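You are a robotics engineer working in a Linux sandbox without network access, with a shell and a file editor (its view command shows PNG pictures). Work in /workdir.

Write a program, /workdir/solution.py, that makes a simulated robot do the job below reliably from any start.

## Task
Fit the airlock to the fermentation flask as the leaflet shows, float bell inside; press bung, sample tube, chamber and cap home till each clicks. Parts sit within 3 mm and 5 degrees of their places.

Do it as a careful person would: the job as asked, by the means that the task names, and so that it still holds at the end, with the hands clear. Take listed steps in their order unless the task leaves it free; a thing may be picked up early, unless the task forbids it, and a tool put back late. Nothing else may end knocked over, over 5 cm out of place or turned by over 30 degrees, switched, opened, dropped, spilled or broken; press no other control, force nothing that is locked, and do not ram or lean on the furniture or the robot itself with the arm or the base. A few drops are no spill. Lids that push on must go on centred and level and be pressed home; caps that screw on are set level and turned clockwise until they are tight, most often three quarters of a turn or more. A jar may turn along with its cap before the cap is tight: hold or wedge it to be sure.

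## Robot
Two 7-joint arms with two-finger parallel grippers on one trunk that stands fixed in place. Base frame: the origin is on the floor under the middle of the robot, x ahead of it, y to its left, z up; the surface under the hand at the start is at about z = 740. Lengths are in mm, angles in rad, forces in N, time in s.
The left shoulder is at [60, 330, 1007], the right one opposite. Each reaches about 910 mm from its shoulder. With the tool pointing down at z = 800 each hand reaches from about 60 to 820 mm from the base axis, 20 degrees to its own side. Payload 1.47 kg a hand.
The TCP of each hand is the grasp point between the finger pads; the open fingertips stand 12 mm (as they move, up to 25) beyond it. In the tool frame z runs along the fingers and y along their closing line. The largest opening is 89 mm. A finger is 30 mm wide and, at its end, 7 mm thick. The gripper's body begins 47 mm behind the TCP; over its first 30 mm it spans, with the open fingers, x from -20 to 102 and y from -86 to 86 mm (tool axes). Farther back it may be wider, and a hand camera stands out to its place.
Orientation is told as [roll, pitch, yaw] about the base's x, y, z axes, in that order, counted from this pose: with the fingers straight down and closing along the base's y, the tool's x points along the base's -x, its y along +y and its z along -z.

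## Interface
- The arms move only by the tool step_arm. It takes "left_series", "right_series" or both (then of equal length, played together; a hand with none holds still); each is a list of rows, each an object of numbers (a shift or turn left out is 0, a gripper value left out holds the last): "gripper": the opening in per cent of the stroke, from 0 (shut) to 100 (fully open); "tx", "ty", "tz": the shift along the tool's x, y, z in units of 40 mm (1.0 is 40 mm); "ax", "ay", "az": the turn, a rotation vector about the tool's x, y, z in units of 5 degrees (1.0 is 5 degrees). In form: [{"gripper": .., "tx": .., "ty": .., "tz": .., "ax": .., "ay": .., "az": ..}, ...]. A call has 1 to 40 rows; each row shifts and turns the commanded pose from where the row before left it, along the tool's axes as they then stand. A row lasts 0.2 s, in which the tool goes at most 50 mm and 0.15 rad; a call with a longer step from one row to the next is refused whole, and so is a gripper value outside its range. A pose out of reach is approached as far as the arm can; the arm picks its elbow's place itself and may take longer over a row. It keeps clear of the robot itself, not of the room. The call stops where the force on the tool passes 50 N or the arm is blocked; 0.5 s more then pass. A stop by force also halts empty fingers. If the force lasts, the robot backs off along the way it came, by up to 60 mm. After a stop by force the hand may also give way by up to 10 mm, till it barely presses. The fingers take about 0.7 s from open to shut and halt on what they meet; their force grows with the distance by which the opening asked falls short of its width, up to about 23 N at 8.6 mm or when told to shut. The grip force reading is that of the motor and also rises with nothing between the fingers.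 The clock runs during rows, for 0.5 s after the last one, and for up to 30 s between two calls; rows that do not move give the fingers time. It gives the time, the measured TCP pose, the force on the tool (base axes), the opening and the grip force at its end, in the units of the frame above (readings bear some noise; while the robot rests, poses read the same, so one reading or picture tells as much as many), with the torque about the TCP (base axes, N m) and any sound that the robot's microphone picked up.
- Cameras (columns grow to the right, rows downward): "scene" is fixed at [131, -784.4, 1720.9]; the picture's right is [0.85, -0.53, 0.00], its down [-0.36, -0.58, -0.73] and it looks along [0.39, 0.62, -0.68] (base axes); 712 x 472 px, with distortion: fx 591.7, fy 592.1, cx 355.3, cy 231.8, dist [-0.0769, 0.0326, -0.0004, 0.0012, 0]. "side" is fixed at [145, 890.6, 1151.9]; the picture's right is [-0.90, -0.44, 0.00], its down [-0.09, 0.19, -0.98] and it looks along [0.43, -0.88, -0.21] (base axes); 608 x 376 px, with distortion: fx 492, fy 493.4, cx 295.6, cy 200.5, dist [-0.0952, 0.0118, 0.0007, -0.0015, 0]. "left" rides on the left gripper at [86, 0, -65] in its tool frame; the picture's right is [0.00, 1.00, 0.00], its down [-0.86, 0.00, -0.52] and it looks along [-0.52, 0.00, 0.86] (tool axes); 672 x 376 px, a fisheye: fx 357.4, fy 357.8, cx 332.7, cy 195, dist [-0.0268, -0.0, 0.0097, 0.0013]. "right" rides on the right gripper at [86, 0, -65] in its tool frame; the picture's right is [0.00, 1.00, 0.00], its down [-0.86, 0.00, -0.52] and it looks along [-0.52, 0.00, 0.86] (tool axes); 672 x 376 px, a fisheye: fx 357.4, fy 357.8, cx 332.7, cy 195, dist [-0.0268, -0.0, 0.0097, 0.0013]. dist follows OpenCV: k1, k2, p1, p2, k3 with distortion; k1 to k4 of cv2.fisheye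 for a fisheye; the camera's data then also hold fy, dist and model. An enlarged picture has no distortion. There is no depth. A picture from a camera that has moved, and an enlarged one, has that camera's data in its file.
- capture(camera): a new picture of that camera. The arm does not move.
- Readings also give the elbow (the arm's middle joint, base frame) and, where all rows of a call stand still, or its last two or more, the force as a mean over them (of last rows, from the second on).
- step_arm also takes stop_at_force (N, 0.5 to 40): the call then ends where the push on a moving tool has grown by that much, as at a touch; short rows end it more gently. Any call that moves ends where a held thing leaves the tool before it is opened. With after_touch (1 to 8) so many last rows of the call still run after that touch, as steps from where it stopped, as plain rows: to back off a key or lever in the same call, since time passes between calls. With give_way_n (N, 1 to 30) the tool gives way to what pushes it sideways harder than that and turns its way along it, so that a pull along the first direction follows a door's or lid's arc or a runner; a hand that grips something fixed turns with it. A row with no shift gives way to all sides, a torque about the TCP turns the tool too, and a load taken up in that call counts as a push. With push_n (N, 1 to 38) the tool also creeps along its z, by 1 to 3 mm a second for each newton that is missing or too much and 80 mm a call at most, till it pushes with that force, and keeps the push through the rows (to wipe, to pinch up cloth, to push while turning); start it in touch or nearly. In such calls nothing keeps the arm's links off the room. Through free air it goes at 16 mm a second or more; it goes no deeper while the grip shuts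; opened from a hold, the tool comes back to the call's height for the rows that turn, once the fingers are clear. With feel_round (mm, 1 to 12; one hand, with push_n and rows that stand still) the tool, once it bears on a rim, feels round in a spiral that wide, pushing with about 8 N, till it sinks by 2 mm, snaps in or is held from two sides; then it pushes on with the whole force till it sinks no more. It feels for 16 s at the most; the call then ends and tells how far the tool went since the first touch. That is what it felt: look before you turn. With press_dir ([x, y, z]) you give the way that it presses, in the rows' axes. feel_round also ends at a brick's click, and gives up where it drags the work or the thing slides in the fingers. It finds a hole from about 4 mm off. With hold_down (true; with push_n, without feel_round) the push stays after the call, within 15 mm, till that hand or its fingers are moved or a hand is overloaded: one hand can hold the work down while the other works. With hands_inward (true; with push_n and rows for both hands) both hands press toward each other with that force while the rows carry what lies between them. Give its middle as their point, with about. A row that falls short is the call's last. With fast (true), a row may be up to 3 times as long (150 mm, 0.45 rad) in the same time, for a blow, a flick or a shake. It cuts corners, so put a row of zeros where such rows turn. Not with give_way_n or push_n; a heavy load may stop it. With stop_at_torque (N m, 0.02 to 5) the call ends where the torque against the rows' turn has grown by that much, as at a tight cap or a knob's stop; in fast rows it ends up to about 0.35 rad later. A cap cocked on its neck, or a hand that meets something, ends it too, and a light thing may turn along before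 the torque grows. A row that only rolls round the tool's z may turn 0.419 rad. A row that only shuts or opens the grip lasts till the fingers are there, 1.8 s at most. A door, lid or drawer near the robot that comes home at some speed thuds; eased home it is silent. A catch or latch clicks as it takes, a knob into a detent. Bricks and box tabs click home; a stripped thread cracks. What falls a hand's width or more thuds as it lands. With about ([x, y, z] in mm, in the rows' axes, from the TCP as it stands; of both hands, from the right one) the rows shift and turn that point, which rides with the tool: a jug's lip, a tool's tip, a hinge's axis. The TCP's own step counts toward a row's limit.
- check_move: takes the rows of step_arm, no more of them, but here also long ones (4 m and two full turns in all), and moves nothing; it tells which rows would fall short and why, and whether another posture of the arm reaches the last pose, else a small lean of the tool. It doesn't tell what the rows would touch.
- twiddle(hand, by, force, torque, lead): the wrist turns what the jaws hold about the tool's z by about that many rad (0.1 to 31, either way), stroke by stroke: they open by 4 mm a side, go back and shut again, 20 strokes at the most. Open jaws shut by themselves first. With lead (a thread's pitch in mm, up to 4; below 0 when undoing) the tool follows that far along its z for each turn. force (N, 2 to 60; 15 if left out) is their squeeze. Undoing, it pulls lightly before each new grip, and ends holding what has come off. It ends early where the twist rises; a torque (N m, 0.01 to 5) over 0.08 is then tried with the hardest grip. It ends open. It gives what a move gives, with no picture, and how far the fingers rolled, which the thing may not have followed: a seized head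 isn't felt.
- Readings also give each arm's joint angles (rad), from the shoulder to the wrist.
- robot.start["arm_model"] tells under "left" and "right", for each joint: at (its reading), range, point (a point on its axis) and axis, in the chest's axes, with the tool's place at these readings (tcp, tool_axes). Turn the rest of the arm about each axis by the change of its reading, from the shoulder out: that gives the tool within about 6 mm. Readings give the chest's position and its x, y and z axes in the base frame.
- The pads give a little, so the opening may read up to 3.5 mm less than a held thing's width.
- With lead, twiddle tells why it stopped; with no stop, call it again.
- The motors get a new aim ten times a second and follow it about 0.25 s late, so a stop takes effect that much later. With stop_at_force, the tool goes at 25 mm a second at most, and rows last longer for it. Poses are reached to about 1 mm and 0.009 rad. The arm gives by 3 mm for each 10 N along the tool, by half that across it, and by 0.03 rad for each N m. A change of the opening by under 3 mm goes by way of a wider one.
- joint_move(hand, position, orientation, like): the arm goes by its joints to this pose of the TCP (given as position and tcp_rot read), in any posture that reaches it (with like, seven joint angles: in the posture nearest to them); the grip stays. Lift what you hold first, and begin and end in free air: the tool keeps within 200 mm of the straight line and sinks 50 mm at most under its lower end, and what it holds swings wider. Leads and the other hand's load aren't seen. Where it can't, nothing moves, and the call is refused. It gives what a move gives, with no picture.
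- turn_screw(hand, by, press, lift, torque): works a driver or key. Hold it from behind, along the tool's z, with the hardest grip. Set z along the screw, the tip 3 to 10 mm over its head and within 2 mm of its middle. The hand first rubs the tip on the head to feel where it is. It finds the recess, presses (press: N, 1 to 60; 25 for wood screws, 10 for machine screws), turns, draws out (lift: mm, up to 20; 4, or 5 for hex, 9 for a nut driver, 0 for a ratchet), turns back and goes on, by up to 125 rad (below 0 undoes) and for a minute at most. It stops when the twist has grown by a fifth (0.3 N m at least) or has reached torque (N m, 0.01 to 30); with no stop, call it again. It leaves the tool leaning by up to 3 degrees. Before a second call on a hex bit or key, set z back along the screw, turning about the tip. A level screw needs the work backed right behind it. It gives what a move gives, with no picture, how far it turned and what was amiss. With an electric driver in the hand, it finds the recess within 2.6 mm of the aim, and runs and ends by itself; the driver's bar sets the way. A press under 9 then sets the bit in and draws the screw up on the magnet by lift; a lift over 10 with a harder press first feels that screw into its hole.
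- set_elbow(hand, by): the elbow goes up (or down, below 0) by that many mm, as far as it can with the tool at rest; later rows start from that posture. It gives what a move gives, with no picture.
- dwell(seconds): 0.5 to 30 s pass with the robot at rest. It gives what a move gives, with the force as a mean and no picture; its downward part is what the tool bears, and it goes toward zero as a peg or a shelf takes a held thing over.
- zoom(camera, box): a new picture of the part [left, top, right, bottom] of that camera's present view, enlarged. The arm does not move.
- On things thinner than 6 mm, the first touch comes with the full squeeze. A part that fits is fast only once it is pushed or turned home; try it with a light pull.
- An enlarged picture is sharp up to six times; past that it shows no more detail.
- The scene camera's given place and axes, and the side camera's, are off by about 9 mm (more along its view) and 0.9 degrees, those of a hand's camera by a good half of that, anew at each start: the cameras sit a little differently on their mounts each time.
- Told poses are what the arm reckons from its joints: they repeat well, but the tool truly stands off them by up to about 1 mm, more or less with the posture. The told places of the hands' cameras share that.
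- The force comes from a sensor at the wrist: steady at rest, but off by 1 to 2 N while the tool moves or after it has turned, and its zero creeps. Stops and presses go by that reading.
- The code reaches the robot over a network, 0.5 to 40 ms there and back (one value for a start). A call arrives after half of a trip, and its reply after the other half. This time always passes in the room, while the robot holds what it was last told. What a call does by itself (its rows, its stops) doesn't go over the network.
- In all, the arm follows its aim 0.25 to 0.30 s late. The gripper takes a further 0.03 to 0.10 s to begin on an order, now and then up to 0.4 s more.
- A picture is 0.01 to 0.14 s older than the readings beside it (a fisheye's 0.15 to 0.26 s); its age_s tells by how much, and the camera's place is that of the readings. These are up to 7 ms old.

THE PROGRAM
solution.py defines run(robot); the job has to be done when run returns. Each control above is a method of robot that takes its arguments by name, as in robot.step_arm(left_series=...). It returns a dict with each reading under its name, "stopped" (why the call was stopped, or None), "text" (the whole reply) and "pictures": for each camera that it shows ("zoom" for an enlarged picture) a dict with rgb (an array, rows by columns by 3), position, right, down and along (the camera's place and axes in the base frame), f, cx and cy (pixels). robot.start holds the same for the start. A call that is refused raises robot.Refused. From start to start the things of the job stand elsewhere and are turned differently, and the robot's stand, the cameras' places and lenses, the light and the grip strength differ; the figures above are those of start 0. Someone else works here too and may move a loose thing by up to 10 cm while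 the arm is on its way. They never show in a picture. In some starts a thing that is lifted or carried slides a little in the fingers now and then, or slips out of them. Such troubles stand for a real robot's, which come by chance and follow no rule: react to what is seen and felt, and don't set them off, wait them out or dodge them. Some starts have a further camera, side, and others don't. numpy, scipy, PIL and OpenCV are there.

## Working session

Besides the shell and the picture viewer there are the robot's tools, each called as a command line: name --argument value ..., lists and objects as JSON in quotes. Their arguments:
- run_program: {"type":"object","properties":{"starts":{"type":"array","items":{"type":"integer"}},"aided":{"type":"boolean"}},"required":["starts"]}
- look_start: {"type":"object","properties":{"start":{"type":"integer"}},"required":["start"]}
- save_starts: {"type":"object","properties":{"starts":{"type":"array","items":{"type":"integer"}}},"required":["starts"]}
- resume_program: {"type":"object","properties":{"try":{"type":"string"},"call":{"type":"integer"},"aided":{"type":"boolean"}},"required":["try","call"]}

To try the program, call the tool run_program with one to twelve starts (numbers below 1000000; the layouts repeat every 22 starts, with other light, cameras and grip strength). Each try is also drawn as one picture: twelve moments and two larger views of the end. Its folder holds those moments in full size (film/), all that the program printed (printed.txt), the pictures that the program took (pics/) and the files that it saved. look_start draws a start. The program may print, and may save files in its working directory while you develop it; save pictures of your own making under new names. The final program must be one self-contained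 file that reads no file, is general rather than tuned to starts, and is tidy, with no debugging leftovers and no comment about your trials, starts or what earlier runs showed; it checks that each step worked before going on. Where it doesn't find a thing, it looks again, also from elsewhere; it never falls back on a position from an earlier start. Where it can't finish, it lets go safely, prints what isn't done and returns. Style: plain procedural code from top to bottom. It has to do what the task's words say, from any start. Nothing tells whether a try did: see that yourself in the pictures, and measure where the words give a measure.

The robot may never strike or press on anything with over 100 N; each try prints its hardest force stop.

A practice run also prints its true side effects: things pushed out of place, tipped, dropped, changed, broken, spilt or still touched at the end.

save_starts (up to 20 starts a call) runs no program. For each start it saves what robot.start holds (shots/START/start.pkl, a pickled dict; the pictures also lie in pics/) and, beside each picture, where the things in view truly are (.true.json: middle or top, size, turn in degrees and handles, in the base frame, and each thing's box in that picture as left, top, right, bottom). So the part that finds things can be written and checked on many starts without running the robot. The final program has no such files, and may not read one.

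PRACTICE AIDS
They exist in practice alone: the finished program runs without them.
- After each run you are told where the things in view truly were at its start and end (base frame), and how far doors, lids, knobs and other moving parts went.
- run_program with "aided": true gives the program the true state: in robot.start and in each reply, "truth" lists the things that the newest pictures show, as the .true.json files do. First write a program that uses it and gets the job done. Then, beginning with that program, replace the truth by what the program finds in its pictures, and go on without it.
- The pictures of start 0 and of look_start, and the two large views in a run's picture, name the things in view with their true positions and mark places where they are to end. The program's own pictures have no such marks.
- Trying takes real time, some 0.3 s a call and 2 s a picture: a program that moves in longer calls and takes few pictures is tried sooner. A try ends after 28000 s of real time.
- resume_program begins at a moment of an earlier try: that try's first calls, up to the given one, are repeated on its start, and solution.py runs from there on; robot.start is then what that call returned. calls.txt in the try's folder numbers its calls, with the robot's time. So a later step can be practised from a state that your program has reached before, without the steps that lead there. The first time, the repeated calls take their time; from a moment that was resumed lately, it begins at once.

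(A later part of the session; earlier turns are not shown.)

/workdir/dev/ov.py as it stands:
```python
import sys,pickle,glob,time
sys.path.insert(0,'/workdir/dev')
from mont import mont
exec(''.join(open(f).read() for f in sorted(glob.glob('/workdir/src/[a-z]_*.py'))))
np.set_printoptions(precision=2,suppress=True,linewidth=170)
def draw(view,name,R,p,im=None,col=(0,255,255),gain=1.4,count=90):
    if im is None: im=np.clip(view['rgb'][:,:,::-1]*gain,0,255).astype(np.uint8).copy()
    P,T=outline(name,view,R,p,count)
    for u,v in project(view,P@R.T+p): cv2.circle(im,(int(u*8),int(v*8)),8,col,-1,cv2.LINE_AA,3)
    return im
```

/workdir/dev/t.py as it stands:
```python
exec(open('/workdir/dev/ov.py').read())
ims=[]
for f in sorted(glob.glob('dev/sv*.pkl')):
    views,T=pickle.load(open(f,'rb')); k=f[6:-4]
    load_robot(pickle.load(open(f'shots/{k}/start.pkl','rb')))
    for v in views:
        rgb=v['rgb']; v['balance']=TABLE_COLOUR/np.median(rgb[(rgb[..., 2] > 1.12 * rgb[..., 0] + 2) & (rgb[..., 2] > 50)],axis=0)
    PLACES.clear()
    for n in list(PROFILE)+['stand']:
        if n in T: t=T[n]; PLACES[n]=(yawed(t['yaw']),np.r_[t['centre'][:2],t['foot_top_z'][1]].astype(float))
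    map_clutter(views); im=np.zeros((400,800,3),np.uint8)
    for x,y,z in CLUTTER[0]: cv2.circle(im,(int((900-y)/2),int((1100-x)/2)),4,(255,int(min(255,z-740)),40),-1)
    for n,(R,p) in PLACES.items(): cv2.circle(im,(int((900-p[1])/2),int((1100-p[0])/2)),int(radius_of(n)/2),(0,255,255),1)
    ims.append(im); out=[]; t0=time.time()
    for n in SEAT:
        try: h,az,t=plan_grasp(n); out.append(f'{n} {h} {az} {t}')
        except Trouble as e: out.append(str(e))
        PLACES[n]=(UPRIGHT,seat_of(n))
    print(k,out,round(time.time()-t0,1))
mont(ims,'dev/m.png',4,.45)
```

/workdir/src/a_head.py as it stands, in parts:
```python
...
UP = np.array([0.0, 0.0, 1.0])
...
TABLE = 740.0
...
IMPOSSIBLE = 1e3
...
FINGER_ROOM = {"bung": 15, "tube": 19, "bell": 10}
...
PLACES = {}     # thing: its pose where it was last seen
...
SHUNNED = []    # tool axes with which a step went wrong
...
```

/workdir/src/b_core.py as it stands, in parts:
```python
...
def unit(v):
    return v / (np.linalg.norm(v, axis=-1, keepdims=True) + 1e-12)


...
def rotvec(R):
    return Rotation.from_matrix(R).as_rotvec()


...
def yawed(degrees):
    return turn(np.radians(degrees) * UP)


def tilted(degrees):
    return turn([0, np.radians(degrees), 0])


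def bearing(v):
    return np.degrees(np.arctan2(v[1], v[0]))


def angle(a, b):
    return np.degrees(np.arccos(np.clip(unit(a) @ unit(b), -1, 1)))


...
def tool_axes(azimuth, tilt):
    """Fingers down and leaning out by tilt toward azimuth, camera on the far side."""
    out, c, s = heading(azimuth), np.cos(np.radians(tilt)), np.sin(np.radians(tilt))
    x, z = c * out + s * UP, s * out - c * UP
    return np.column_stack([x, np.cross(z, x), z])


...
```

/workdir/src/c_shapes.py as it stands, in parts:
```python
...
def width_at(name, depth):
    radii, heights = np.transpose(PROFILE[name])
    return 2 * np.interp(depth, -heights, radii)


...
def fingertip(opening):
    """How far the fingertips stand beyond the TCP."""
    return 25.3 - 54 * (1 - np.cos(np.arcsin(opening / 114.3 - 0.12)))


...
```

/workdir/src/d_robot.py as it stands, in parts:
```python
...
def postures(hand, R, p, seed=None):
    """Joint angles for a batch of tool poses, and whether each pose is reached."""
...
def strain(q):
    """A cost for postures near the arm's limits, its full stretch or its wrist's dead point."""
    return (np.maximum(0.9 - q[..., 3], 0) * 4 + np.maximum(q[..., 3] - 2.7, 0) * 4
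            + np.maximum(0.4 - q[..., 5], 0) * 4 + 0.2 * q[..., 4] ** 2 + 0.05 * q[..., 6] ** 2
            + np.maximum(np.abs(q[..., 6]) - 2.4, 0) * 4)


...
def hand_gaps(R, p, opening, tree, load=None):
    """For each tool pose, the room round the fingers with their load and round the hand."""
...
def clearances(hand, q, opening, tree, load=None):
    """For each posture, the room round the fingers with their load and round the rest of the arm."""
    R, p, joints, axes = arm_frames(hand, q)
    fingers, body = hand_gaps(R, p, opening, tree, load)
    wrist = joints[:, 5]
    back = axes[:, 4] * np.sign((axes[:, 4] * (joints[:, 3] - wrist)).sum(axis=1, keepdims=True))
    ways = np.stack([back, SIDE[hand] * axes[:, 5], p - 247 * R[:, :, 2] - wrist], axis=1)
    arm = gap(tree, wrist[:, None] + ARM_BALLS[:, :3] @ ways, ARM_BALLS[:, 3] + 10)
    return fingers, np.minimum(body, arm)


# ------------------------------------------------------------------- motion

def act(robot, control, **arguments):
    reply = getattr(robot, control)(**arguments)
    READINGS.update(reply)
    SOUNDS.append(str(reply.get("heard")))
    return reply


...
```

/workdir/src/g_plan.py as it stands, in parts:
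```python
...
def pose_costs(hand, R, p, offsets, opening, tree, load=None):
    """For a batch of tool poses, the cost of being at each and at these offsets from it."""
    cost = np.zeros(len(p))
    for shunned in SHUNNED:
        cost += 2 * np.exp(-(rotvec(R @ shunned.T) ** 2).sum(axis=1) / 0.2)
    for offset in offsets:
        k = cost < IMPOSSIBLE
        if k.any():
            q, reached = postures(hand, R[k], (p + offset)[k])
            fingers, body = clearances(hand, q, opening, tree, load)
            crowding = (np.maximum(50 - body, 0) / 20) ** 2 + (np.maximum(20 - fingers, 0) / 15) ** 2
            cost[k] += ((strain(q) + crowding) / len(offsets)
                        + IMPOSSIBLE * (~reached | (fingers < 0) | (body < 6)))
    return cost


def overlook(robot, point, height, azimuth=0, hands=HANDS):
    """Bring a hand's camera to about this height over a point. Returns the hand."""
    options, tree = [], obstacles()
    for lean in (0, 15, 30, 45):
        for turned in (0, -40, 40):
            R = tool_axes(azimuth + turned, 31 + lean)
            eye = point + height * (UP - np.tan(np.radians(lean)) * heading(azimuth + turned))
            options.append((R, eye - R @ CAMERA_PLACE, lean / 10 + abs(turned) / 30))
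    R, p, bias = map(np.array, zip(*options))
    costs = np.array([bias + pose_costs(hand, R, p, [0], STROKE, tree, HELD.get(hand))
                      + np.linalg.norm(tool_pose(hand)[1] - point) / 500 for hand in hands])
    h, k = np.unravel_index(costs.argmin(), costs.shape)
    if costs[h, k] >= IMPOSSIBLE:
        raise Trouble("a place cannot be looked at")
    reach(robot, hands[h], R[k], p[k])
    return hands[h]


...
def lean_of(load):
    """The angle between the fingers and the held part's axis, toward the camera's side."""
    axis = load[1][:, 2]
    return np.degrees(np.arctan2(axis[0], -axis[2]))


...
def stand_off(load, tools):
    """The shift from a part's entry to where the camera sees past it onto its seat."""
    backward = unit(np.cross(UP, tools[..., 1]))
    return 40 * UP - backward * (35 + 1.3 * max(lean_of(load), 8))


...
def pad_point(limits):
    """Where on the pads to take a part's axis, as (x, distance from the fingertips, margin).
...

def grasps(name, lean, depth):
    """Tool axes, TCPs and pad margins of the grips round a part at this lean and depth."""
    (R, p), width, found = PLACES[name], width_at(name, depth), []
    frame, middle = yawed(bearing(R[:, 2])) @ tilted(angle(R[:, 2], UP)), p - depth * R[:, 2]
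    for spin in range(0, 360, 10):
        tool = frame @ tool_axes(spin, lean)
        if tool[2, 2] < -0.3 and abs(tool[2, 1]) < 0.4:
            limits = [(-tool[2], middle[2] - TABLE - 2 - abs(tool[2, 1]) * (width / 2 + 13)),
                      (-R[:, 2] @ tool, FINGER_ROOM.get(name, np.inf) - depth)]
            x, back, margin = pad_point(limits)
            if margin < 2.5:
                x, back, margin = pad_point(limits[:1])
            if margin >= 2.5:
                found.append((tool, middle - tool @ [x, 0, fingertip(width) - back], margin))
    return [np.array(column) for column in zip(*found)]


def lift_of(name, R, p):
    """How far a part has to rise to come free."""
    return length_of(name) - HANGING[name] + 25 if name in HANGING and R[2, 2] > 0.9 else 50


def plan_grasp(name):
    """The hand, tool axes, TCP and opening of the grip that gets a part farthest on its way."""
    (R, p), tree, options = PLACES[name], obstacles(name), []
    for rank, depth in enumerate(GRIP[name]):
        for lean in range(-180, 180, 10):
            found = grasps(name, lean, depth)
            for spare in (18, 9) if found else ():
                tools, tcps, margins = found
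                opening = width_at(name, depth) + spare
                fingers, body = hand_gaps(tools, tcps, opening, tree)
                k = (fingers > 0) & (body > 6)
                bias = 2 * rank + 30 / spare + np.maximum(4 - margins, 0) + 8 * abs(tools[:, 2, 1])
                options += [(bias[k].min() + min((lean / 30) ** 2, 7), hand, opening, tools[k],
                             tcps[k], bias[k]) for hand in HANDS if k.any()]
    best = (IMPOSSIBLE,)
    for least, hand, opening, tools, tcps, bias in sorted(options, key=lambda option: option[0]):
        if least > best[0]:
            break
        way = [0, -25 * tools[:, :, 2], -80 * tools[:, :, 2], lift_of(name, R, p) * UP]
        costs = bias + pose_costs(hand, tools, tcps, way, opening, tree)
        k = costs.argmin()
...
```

```bash
cd /workdir && cat > dev/ed.py <<'E'
def sub(f,a,b):
    s=open(f).read(); assert s.count(a)==1,(f,a,s.count(a)); open(f,'w').write(s.replace(a,b))
def between(f,a,b,new):
    s=open(f).read(); i=s.index(a); j=s.index(b,i) if b else len(s); open(f,'w').write(s[:i]+new+s[j:])
A,B,C,D,E,F,G,H=['/workdir/src/'+n+'.py' for n in 'a_head b_core c_shapes d_robot e_look f_fit g_plan h_job'.split()]
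E
python3 - <<'E'
exec(open('/workdir/dev/ed.py').read())
between(G,"    cost = np.zeros(len(p))\n","def overlook",'''    fingers, body = hand_gaps(R, p, opening, tree, load)
    cost = IMPOSSIBLE * ((fingers < 0) | (body < 6))
    for shunned in SHUNNED:
        cost += 2 * np.exp(-(rotvec(R @ shunned.T) ** 2).sum(axis=1) / 0.2)
    for offset in offsets:
        k = cost < IMPOSSIBLE
        if k.any():
            q, reached = postures(hand, R[k], (p + offset)[k])
            fingers, body = clearances(hand, q, opening, tree, load)
            crowding = (np.maximum(50 - body, 0) / 20) ** 2 + (np.maximum(20 - fingers, 0) / 15) ** 2
            cost[k] += ((strain(q) + crowding) / len(offsets)
                        + IMPOSSIBLE * (~reached | (fingers < 0) | (body < 6)))
    return cost


''')
sub(G,'''    backward = unit(np.cross(UP, tools[..., 1]))
    return 40 * UP - backward * (35 + 1.3 * max(lean_of(load), 8))''','''    return 40 * UP + unit(np.cross(tools[..., 1], UP)) * (35 + 1.3 * max(lean_of(load), 8))''')
between(G,"def grasps(","def lift_of",'''def grasps(name, lean, depth):
    """Tool axes, TCPs and pad margins of the grips round a part at this lean and depth.

    Where they can, the fingers leave room for the seat or, to turn the part over, for the table.
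    """
    (R, p), width, pads, found = PLACES[name], width_at(name, depth), {}, []
    frame, middle = yawed(bearing(R[:, 2])) @ tilted(angle(R[:, 2], UP)), p - depth * R[:, 2]
    outward, _, upward = tool_axes(0, lean)
    room = (-upward, FINGER_ROOM.get(name, np.inf) - depth)
    if R[2, 2] < -0.7:
        room = (outward * np.sign(lean), width / 2 - 2)
    for tool in frame @ np.array([tool_axes(spin, lean) for spin in range(0, 360, 10)]):
        if tool[2, 2] < -0.3 and abs(tool[2, 1]) < 0.4:
            table = (-tool[2], middle[2] - TABLE - 2 - abs(tool[2, 1]) * (width / 2 + 13))
            key = tuple(np.round(tool[2] * 25))
            if key not in pads:
                pads[key] = max(pad_point([table, room]), pad_point([table]),
                                key=lambda pad: pad[2] >= 2.5)
            x, back, margin = pads[key]
            if margin >= 2.5:
                found.append((tool, middle - tool @ [x, 0, fingertip(width) - back], margin))
    return [np.array(column) for column in zip(*found)]


''')
sub(G,'''                bias = 2 * rank + 30 / spare + np.maximum(4 - margins, 0) + 8 * abs(tools[:, 2, 1])
''','''                bias = (2 * rank + 30 / spare + np.maximum(4 - margins, 0)
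                        + 8 * abs(tools[:, 2, 1]) + 5 * np.minimum(tools[:, 2, 0], 0) ** 2)
''')
E
python3 /tmp/t.py
```

```text
(array([10.01]), array([-13.98]))
(array([8.98]), array([-7.27]))
bung tilt 0 left az -2 t 0 lean 0 op 70.0 reach 15.0 p [-0.    0.    7.18] flask 0.5 table 50.0 [430.   -60.   781.18] cpu 1.7
bung tilt 0 left az -50 t 0 lean 0 op 70.0 reach 15.0 p [-0.    0.    7.18] flask 0.5 table 50.0 [430.   -60.   781.18] cpu 3.2
bung tilt 68 right az 30 t -8 lean 60 op 70.0 reach 14.8 p [-3.07  0.   13.18] flask 5.1 table 51.4 [425.06 -51.44 783.25] cpu 3.2
bung tilt 68 left az -10 t 58 lean -10 op 70.0 reach 15.0 p [4.61 0.   8.8 ] flask 0.5 table 50.0 [427.87 -57.87 783.47] cpu 2.6
bung tilt 90 right az 30 t -20 lean 70 op 70.0 reach 14.9 p [-1.98  0.   14.44] flask 6.8 table 52.7 [426.66 -47.54 780.8 ] cpu 6.4
bung tilt 90 right az 170 t -30 lean 60 op 70.0 reach 14.8 p [-3.07  0.   13.18] flask 5.1 table 51.4 [425.06 -51.44 783.25] cpu 6.7
bung tilt 180 left az 60 t 60 lean -120 op 70.0 reach 48.8 p [-17.93  -0.    22.68] flask 1000.0 table 150.1 [430.   -70.87 778.68] cpu 29.4
tube tilt 0 left az -65 t 20 lean 20 op 30.4 reach 18.9 p [-3.24  0.    9.46] flask 1.2 table 100.1 [490.55 -43.77 842.79] cpu 2.0
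tube tilt 89 left az 30 t -19 lean 70 op 30.4 reach 35.5 p [20.34 -0.   18.53] flask 7.1 table 50.5 [ 445.16 -116.57  772.8 ] cpu 2.0
tube tilt 89 right az 170 t -29 lean 60 op 30.4 reach 35.4 p [21.03  0.   16.8 ] flask 5.2 table 50.6 [430.     1.51 773.57] cpu 2.3
chamber tilt 0 right az 27 t 10 lean 10 op 53.0 reach 42.3 p [  3.47   0.   -15.34] flask 0.1 table 200.1 [430.   -32.69 802.01] cpu 2.9
chamber tilt 90 right az 30 t -20 lean 70 op 53.0 reach 37.9 p [18.79  0.    6.52] flask 5.9 table 50.5 [465.32 -50.54 772.05] cpu 3.6
chamber tilt 90 right az 170 t -30 lean 60 op 53.0 reach 39.3 p [18.82  0.    4.36] flask 4.4 table 50.6 [466.59 -50.2  772.68] cpu 4.0
chamber tilt 75 right az 30 t -15 lean 60 op 53.0 reach 43.0 p [17.32 -0.   -5.64] flask 4.4 table 100.5 [460.95 -51.71 771.65] cpu 2.0
chamber tilt 75 right az 170 t -35 lean 40 op 53.0 reach 43.4 p [12.86  0.   -8.97] flask 1.9 table 101.0 [438.94 -26.62 772.65] cpu 2.6
chamber tilt 180 left az 60 t 60 lean -120 op 53.0 reach 48.5 p [-17.32  -0.    25.36] flask 1000.0 table 50.6 [430.   -35.68 772.8 ] cpu 35.7
bell tilt 0 left az -27 t 10 lean 10 op 39.0 reach 10.0 p [-8.13  0.   16.27] flask 1.0 table 50.0 [433.67 -63.67 794.43] cpu 2.1
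bell tilt 0 left az -50 t 0 lean 0 op 39.0 reach 10.0 p [-0.    0.   15.19] flask 1.0 table 50.0 [430.   -60.   792.19] cpu 2.7
bell tilt 90 left az 30 t -20 lean 70 op 39.0 reach 27.7 p [11.7   0.   17.48] flask 1000.0 table 53.0 [419.79 -77.69 771.99] cpu 25.6
bell tilt 90 right az -10 t 50 lean -40 op 39.0 reach 23.9 p [-11.71  -0.    16.36] flask 1000.0 table 50.7 [435.04 -41.17 782.  ] cpu 27.5
bell tilt 180 left az -90 t -30 lean 150 op 39.0 reach 51.9 p [ 1.    0.   35.91] flask 1000.0 table 102.0 [422.95 -72.21 769.59] cpu 27.6
cap tilt 0 right az 23 t 10 lean 10 op 60.0 reach 10.9 p [-8.54  0.   13.7 ] flask 1.0 table 50.6 [435.83 -61.56 769.98] cpu 1.6
cap tilt 0 left az -50 t 0 lean 0 op 60.0 reach 10.5 p [-0.    0.   13.12] flask 0.6 table 50.5 [430.   -60.   768.12] cpu 2.3
cap tilt 90 right az 30 t -20 lean 70 op 60.0 reach 24.6 p [ 5.17 -0.    7.24] flask 7.4 table 100.4 [433.98 -58.93 771.57] cpu 6.1
cap tilt 90 right az 170 t -30 lean 60 op 60.0 reach 25.0 p [4.76 0.   7.87] flask 5.7 table 100.6 [436.1  -58.37 772.2 ] cpu 6.9
cap tilt 180 left az 60 t 60 lean -120 op 60.0 reach 48.2 p [-17.79  -0.    23.12] flask 1000.0 table 100.4 [430.   -80.47 774.13] cpu 17.1
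```

```bash
cd /workdir && ls -la . src dev runs && wc -l src/*.py && cat src/a_head.py src/b_core.py
```

```text
.:
total 88
drwxr-xr-x  8 agent agent  4096 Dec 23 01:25 .
drwxr-xr-x 22 root  root   4096 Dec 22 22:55 ..
drwxr-xr-x  3 agent agent  4096 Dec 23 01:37 dev
drwxr-xr-x  2 agent agent  4096 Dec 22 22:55 pics
drwxr-xr-x 47 agent agent  4096 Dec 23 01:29 runs
drwxr-xr-x 42 agent agent  4096 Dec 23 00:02 shots
-rw-r--r--  1 agent agent 57337 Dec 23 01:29 solution.py
drwxr-xr-x  2 agent agent  4096 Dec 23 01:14 src
drwxr-xr-x  3 agent agent  4096 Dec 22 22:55 start0

dev:
total 87992
drwxr-xr-x 3 agent agent     4096 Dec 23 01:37 .
drwxr-xr-x 8 agent agent     4096 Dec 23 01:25 ..
-rw-r--r-- 1 agent agent     1564 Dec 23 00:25 ba.pkl
-rw-r--r-- 1 agent agent     2180 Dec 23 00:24 ba.py
-rwxr-xr-x 1 agent agent      145 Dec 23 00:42 build.sh
-rw-r--r-- 1 agent agent     1116 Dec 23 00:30 col.py
-rw-r--r-- 1 agent agent      875 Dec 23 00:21 e1.py
-rw-r--r-- 1 agent agent     2901 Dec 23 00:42 e2.py
-rw-r--r-- 1 agent agent      900 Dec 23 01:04 e3.py
-rw-r--r-- 1 agent agent     1409 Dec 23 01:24 e4.py
-rw-r--r-- 1 agent agent      496 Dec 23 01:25 e5.py
-rw-r--r-- 1 agent agent     1603 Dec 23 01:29 e6.py
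-rw-r--r-- 1 agent agent      357 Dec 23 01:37 ed.py
-rw-r--r-- 1 agent agent 54207810 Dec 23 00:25 fd.pkl
-rw-r--r-- 1 agent agent     1654 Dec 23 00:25 fing.py
-rw-r--r-- 1 agent agent     2840 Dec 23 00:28 fing2.py
-rw-r--r-- 1 agent agent     3310 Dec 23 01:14 hooks.py
-rw-r--r-- 1 agent agent     7435 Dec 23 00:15 lib0.py
-rw-r--r-- 1 agent agent  2570855 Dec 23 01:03 m.png
-rw-r--r-- 1 agent agent  2827543 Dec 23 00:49 m2.png
-rw-r--r-- 1 agent agent      627 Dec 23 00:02 mont.py
-rw-r--r-- 1 agent agent      531 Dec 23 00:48 ov.py
-rw-r--r-- 1 agent agent     1714 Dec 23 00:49 rz.py
drwxr-xr-x 2 agent agent     4096 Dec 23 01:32 src_v1
-rw-r--r-- 1 agent agent      920 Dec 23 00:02 summ.py
-rw-r--r-- 1 agent agent  3038037 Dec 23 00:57 sv0.pkl
-rw-r--r-- 1 agent agent  3037317 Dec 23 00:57 sv1.pkl
-rw-r--r-- 1 agent agent  3037458 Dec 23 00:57 sv10.pkl
-rw-r--r-- 1 agent agent  3037797 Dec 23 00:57 sv13.pkl
-rw-r--r-- 1 agent agent  3037817 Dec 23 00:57 sv2.pkl
-rw-r--r-- 1 agent agent  3037529 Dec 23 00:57 sv3.pkl
-rw-r--r-- 1 agent agent  3037353 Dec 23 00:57 sv4.pkl
-rw-r--r-- 1 agent agent  3037823 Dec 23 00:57 sv7.pkl
-rw-r--r-- 1 agent agent  3037351 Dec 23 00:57 sv8.pkl
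-rw-r--r-- 1 agent agent  3037652 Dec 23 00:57 sv9.pkl
-rw-r--r-- 1 agent agent     1098 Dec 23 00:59 t.py

runs:
total 188
drwxr-xr-x 47 agent agent 4096 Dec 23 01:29 .
drwxr-xr-x  8 agent agent 4096 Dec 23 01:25 ..
drwxr-xr-x  3 agent agent 4096 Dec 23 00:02 003_start3
drwxr-xr-x  4 agent agent 4096 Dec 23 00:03 004_start4
drwxr-xr-x  4 agent agent 4096 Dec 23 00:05 005_start4
drwxr-xr-x  4 agent agent 4096 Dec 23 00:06 006_start4
drwxr-xr-x  4 agent agent 4096 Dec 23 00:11 007_start14
drwxr-xr-x  4 agent agent 4096 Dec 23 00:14 008_start14
drwxr-xr-x  4 agent agent 4096 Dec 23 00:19 009_start14
drwxr-xr-x  4 agent agent 4096 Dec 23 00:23 010_start0
drwxr-xr-x  4 agent agent 4096 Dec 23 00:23 010_start1
drwxr-xr-x  4 agent agent 4096 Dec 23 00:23 010_start10
drwxr-xr-x  4 agent agent 4096 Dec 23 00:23 010_start13
drwxr-xr-x  4 agent agent 4096 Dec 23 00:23 010_start2
drwxr-xr-x  4 agent agent 4096 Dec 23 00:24 010_start3
drwxr-xr-x  4 agent agent 4096 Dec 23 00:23 010_start4
drwxr-xr-x  4 agent agent 4096 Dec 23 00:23 010_start7
drwxr-xr-x  4 agent agent 4096 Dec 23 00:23 010_start8
drwxr-xr-x  4 agent agent 4096 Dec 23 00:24 010_start9
drwxr-xr-x  4 agent agent 4096 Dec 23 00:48 011_start11
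drwxr-xr-x  4 agent agent 4096 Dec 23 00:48 011_start12
drwxr-xr-x  4 agent agent 4096 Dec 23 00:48 011_start15
drwxr-xr-x  4 agent agent 4096 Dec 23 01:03 012_start0
drwxr-xr-x  4 agent agent 4096 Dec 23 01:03 012_start1
drwxr-xr-x  4 agent agent 4096 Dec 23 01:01 012_start2
drwxr-xr-x  4 agent agent 4096 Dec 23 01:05 013_start2
drwxr-xr-x  4 agent agent 4096 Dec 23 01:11 014_start0
drwxr-xr-x  4 agent agent 4096 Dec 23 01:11 014_start1
drwxr-xr-x  4 agent agent 4096 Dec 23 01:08 014_start2
drwxr-xr-x  4 agent agent 4096 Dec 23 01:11 014_start3
drwxr-xr-x  4 agent agent 4096 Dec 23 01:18 015_start10
drwxr-xr-x  4 agent agent 4096 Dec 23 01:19 015_start11
drwxr-xr-x  4 agent agent 4096 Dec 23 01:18 015_start12
drwxr-xr-x  4 agent agent 4096 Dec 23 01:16 015_start13
drwxr-xr-x  4 agent agent 4096 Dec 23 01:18 015_start14
drwxr-xr-x  4 agent agent 4096 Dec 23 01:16 015_start3
drwxr-xr-x  4 agent agent 4096 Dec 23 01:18 015_start4
drwxr-xr-x  4 agent agent 4096 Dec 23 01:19 015_start5
drwxr-xr-x  4 agent agent 4096 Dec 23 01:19 015_start6
drwxr-xr-x  4 agent agent 4096 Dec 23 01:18 015_start7
drwxr-xr-x  4 agent agent 4096 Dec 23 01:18 015_start8
drwxr-xr-x  4 agent agent 4096 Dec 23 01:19 015_start9
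drwxr-xr-x  4 agent agent 4096 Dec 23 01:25 016_start2
drwxr-xr-x  4 agent agent 4096 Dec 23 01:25 016_start3
drwxr-xr-x  4 agent agent 4096 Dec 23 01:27 017_start3
drwxr-xr-x  4 agent agent 4096 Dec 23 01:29 018_start2
drwxr-xr-x  4 agent agent 4096 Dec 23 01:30 019_start2

src:
total 80
drwxr-xr-x 2 agent agent  4096 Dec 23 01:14 .
drwxr-xr-x 8 agent agent  4096 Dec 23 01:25 ..
-rw-r--r-- 1 agent agent  4852 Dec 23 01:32 a_head.py
-rw-r--r-- 1 agent agent  6571 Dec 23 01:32 b_core.py
-rw-r--r-- 1 agent agent  6169 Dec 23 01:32 c_shapes.py
-rw-r--r-- 1 agent agent 12131 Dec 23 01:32 d_robot.py
-rw-r--r-- 1 agent agent  2913 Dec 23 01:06 e_look.py
-rw-r--r-- 1 agent agent  8715 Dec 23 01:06 f_fit.py
-rw-r--r-- 1 agent agent  8679 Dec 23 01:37 g_plan.py
-rw-r--r-- 1 agent agent  7673 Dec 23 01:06 h_job.py
   94 src/a_head.py
  173 src/b_core.py
  143 src/c_shapes.py
  268 src/d_robot.py
   55 src/e_look.py
  185 src/f_fit.py
  183 src/g_plan.py
  204 src/h_job.py
 1305 total
"""Fits an airlock to a fermentation flask: bung, sample tube, chamber, float bell, cap.

The hand cameras find each thing by its colour and fit its outline to the edges in an enlarged
picture. A pose is (R, p) in the base frame, in mm. A thing's own frame lies in the middle of its
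top, with z up along its axis.
"""
import cv2
import numpy as np
from scipy import ndimage
from scipy.spatial import cKDTree
from scipy.spatial.transform import Rotation

HANDS = ("left", "right")
SIDE = {"left": 1, "right": -1}
UP = np.array([0.0, 0.0, 1.0])
UPRIGHT = np.eye(3)
TABLE = 740.0
FAINT_EDGE = 0.012
IMPOSSIBLE = 1e3

# Round things as (radius, height) from the top down, and further circles as (x, radius, height).
PROFILE = {
    "flask": [(25.2, 0), (25.2, -40), (47, -112), (64.5, -117), (64.5, -125), (52, -165)],
    "bung": [(26, -0.6), (26, -16), (20.9, -16), (19.5, -32)],
    "tube": [(5.2, 0), (6.2, -1), (6.2, -22), (3, -22), (3, -143), (2, -144)],
    "chamber": [(17.5, 0), (17.5, -53), (6, -57), (6, -83), (8, -83), (8, -86), (5, -86),
                (3.5, -104)],
    "bell": [(9.5, 0), (10.5, -1), (10.5, -35)],
    "cap": [(20, 0), (21, -1), (21, -13)]}
CIRCLES = {
    "flask": [(0, 25.2, 0), (0, 22.4, 0)],
    "bung": [(-12.5, 4.7, 0), (-12.5, 3.2, -1.5), (10, 6.7, 0), (10, 5.2, -1.5)],
    "chamber": [(0, 14.5, -1), (0, 3.5, -15), (0, 17.6, -30), (0, 17.6, -31.2), (0, 14.5, -51)]}
RING_RADIUS, RING_THICKNESS, RING_HEIGHT = 56.0, 8.5, -121.0
# The stand's bar, post and foot as opposite corners, and how far its holes lie from its middle.
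STAND = np.array([[(-55.3, -16, -16), (55.3, 16, 0)], [(-4, -16, -130), (4, 16, -16)],
                  [(-60, -35, -135), (60, 35, -130)]])
STAND_HOLE = 35.0

# The parts in the leaflet's order: what each sits on, and where its top then lies on that.
SEAT = {"bung": ("flask", (0, 0, 16)), "tube": ("bung", (-12.5, 0, 22)),
        "chamber": ("bung", (10, 0, 86)), "bell": ("chamber", (0, 0, -12)),
        "cap": ("chamber", (0, 0, 4.5))}
# How far below its top a part may be gripped, and how far the fingers may reach at its seat.
GRIP = {"bung": (8, 12), "tube": (11,), "chamber": (20, 7, 45), "bell": (5, 17, 29),
        "cap": (5.5, 9)}
FINGER_ROOM = {"bung": 15, "tube": 19, "bell": 10}
# The tilts at which a part can rest on the table, in degrees from upright.
RESTS = {"bung": (0, 68, 90, 180), "tube": (88.5,), "chamber": (90, 75, 180),
         "bell": (0, 90, 180), "cap": (0, 90, 180)}
# How far the top of a part stands above the stand's bar while it hangs there.
HANGING = {"tube": 22, "chamber": 86}

TABLE_COLOUR = np.array([95, 118, 140]) / 255
# The range of hue and the least saturation of the coloured things.
HUES = {"cap": (-20, 9, 0.42), "flask": (9, 33, 0.42), "bell": (33, 70, 0.42),
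        "tube": (95, 170, 0.33)}
LEAFLET_SLOPE = 1.6
GOOD_FIT = 0.45
THINGS = ("flask", "stand", "bung", "chamber", "tube", "bell", "cap")
# Further places on the table to look down on, each with the way that the hand points.
LOOKOUTS = [(620, 0, 0), (600, -260, 30), (600, 260, -30), (440, 0, 0), (440, -280, 0),
            (440, 280, 0), (740, -200, 40), (740, 200, -40), (600, 480, 0), (600, 0, 60)]

# The hand camera's nominal place and axes, and edges of the open +y finger, in the tool frame.
CAMERA_PLACE = np.array([86.4, 0.0, -64.7])
CAMERA_AXES = np.array([[0, -0.85609, -0.51683], [1, 0, 0], [0, -0.51683, 0.85609]])
FINGER_EDGES = np.array([[(15.71, 51.41, -2.5), (15.58, 51.48, 6.5)],
                         [(7.73, 58.38, -17.5), (7.81, 58.23, -2.5)],
                         [(14.73, 48.2, 10.47), (14.73, 50.8, 10.47)],
                         [(9.2, 44.52, 10.73), (-10.8, 44.48, 10.58)],
                         [(-14.92, 44.48, 4.5), (-15.01, 44.52, -13.5)]])
STROKE = 89.0
# Balls that cover the forearm and the wrist. From the wrist's joint: mm toward the elbow,
# mm outward, share of the way to the hand, and the radius.
ARM_BALLS = np.array([(300, -10, 0, 55), (260, 65, 0, 48), (240, 0, 0, 50), (180, 0, 0, 50),
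                      (150, 10, 0, 50), (120, 25, 0, 48), (90, 35, 0, 48), (60, 45, 0, 48),
                      (30, 45, 0, 48), (0, 42, 0, 48), (0, 0, 0, 48), (0, -42, 0, 52),
                      (0, -45, 0.5, 52), (0, -30, 1, 55)])

READINGS = {}   # the robot's newest readings
SOUNDS = []     # what the microphone has picked up
ARMS = {}       # hand: its kinematic model
CAMERAS = {}    # hand: its camera's lens and true mount
PLACES = {}     # thing: its pose where it was last seen
LOST = set()    # things whose place is not known
HELD = {}       # hand: (thing, its pose in the tool frame)
FITTED = []     # the parts that sit home
CLUTTER = []    # points that fill whatever else stands on the table
SHUNNED = []    # tool axes with which a step went wrong


class Trouble(Exception):
    """A step did not work."""


# ---------------------------------------------------------------- geometry

def unit(v):
    return v / (np.linalg.norm(v, axis=-1, keepdims=True) + 1e-12)


def turn(rotvec):
    return cv2.Rodrigues(np.asarray(rotvec, float))[0]


def rotvec(R):
    return Rotation.from_matrix(R).as_rotvec()


def heading(degrees):
    return np.array([np.cos(np.radians(degrees)), np.sin(np.radians(degrees)), 0.0])


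def yawed(degrees):
    return turn(np.radians(degrees) * UP)


def tilted(degrees):
    return turn([0, np.radians(degrees), 0])


def bearing(v):
    return np.degrees(np.arctan2(v[1], v[0]))


def angle(a, b):
    return np.degrees(np.arccos(np.clip(unit(a) @ unit(b), -1, 1)))


def wrap(degrees):
    return (degrees + 180) % 360 - 180


def swing(a, b):
    """The least rotation that takes direction a to direction b."""
    axis = np.cross(a, b)
    if np.linalg.norm(axis) < 1e-6:
        axis = np.cross(a, [0.6, 0.8, 0.01])
    return turn(unit(axis) * np.radians(angle(a, b)))


def tool_axes(azimuth, tilt):
    """Fingers down and leaning out by tilt toward azimuth, camera on the far side."""
    out, c, s = heading(azimuth), np.cos(np.radians(tilt)), np.sin(np.radians(tilt))
    x, z = c * out + s * UP, s * out - c * UP
    return np.column_stack([x, np.cross(z, x), z])


def project(view, points):
    X = (points - view["eye"]) @ view["axes"]
    depth = np.maximum(X[..., 2], 1.0)
    scale = 1 / depth
    if view["dist"] is not None:
        r = np.hypot(X[..., 0], X[..., 1]) + 1e-9
        t = np.arctan2(r, X[..., 2])
        scale = t * np.polyval([*view["dist"][::-1], 1], np.minimum(t, 1.4) ** 2) / r
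    return X[..., :2] * scale[..., None] * view["focal"] + view["centre"]


def sight(view, uv):
    """Unit directions of the rays through these pixels."""
    xy = (np.asarray(uv, float) - view["centre"]) / view["focal"]
    if view["dist"] is not None:
        r = np.linalg.norm(xy, axis=-1, keepdims=True) + 1e-9
        t = r
        for _ in range(4):
            t = r / np.polyval([*view["dist"][::-1], 1], t ** 2)
        xy = xy * np.tan(t) / r
    return unit(np.concatenate([xy, np.ones_like(xy[..., :1])], -1)) @ view["axes"].T


def at_height(view, uv, z):
    ray = sight(view, uv)
    return view["eye"] + ray * (z - view["eye"][2]) / np.minimum(ray[..., 2:], -0.05)


def in_picture(view, uv, margin=2):
    h, w = view["rgb"].shape[:2]
    return ((uv[..., 0] > margin) & (uv[..., 0] < w - 1 - margin)
            & (uv[..., 1] > margin) & (uv[..., 1] < h - 1 - margin))


def sample(image, uv):
    uv = uv.astype(np.float32)
    flat = uv.reshape(-1, uv.shape[-2], 2)
    return cv2.remap(image, flat, None, cv2.INTER_LINEAR).reshape(uv.shape[:-1] + image.shape[2:])


# ------------------------------------------------------------ edge fitting

def edge_strength(view, uv, normal, blur):
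    """Contrast across the expected edges, less the contrast along them."""
    if blur not in view:
        image = cv2.GaussianBlur(np.log(view["rgb"].astype(np.float32) + 25), (0, 0), blur)
        view[blur] = [cv2.Sobel(image, -1, *d, scale=blur / 8) for d in ((1, 0), (0, 1))]
    gx, gy = (sample(g, uv) for g in view[blur])
    nx, ny = normal[..., :1], normal[..., 1:]
    across = np.linalg.norm(gx * nx + gy * ny, axis=-1)
    along = np.linalg.norm(gx * ny - gy * nx, axis=-1)
    return np.maximum(across - along, 0) * in_picture(view, uv)


def edges_in(view, points, tangents, R, p):
    uv = project(view, points @ R.T + p)
    along = unit(project(view, (points + 0.1 * tangents) @ R.T + p) - uv)
    return uv, along[:, ::-1] * [1, -1]


def edge_score(view, edges, R, p, blur, shifts=np.zeros((1, 3))):
    """How well (0 to 1) the picture bears out these edges, for each shift of the pose."""
    points, tangents = edges
    if len(points) < 8:
        return np.zeros(len(shifts))
    normal = edges_in(view, points, tangents, R, p)[1]
    strength = edge_strength(view, project(view, points @ R.T + p + shifts[:, None]), normal, blur)
    return (strength / (strength + FAINT_EDGE)).mean(axis=1)


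def refine(views, outline, R, p, freedom, reaches=(10, 6, 4, 2.5, 2.5)):
    """Pull a body's pose onto the edges in the views.

    outline(view, R, p) gives edge points and their tangents in the body's frame. Each row
    of freedom is a twist (shift, turn) that the pose may make, as large as its uncertainty.
    Returns the pose and the share of the outline that lies on an edge.
    """
    moved, share = np.zeros(len(freedom)), 0.0
    for reach in reaches:
        offsets = np.arange(-2 * reach, 2 * reach + 0.1, 0.5)
        slopes, misses, weights = [], [], []
        for view in views:
            points, tangents = outline(view, R, p)
            if len(points) < 8:
                continue
            uv, normal = edges_in(view, points, tangents, R, p)
            strength = edge_strength(view, uv[:, None] + offsets[:, None] * normal[:, None],
                                     normal[:, None], 1.3)
            mid = strength[:, 1:-1]
            peaks = np.sqrt(mid) * (mid >= strength[:, :-2]) * (mid > strength[:, 2:])
            k = (peaks * np.exp(-0.5 * (offsets[1:-1] / reach) ** 2)).argmax(axis=1) + 1
            a, b, c = (strength[np.arange(len(k)), k + d] for d in (-1, 0, 1))
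            misses.append(offsets[k] + np.clip(0.25 * (c - a) / (2 * b - a - c + 1e-9), -0.5, 0.5))
            weights.append(b / (b + FAINT_EDGE))
            arm = points @ R.T
            nudged = p + arm + 1e-3 * (freedom[:, None, :3] + np.cross(freedom[:, None, 3:], arm))
            slopes.append(1e3 * ((project(view, nudged) - uv) * normal).sum(-1).T)
        if not slopes:
            return R, p, 0.0
        J, miss, weight = np.vstack(slopes), np.concatenate(misses), np.concatenate(weights)
        step = np.zeros(len(freedom))
        for width in (1, 0.5, 0.3, 0.3):
            w = weight / (1 + ((miss - J @ step) / (width * reach)) ** 2) ** 2 / 4
            step = np.linalg.solve(J.T * w @ J + np.eye(len(step)), J.T * w @ miss - moved)
        moved += step
        R, p = turn(step @ freedom[:, 3:]) @ R, p + step @ freedom[:, :3]
        share = np.mean((np.abs(miss - J @ step) < 2) & (weight > 0.4))
    return R, p, share


def twists(shifts=(), turns=()):
    return np.array([[*s, 0, 0, 0] for s in shifts] + [[0, 0, 0, *np.radians(t)] for t in turns])


def lattice(a, b, count):
    """A square grid of shifts from -a to a and from -b to b."""
    k = np.linspace(-1, 1, count)
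    return (k[:, None, None] * a + k[None, :, None] * b).reshape(-1, 3)
```

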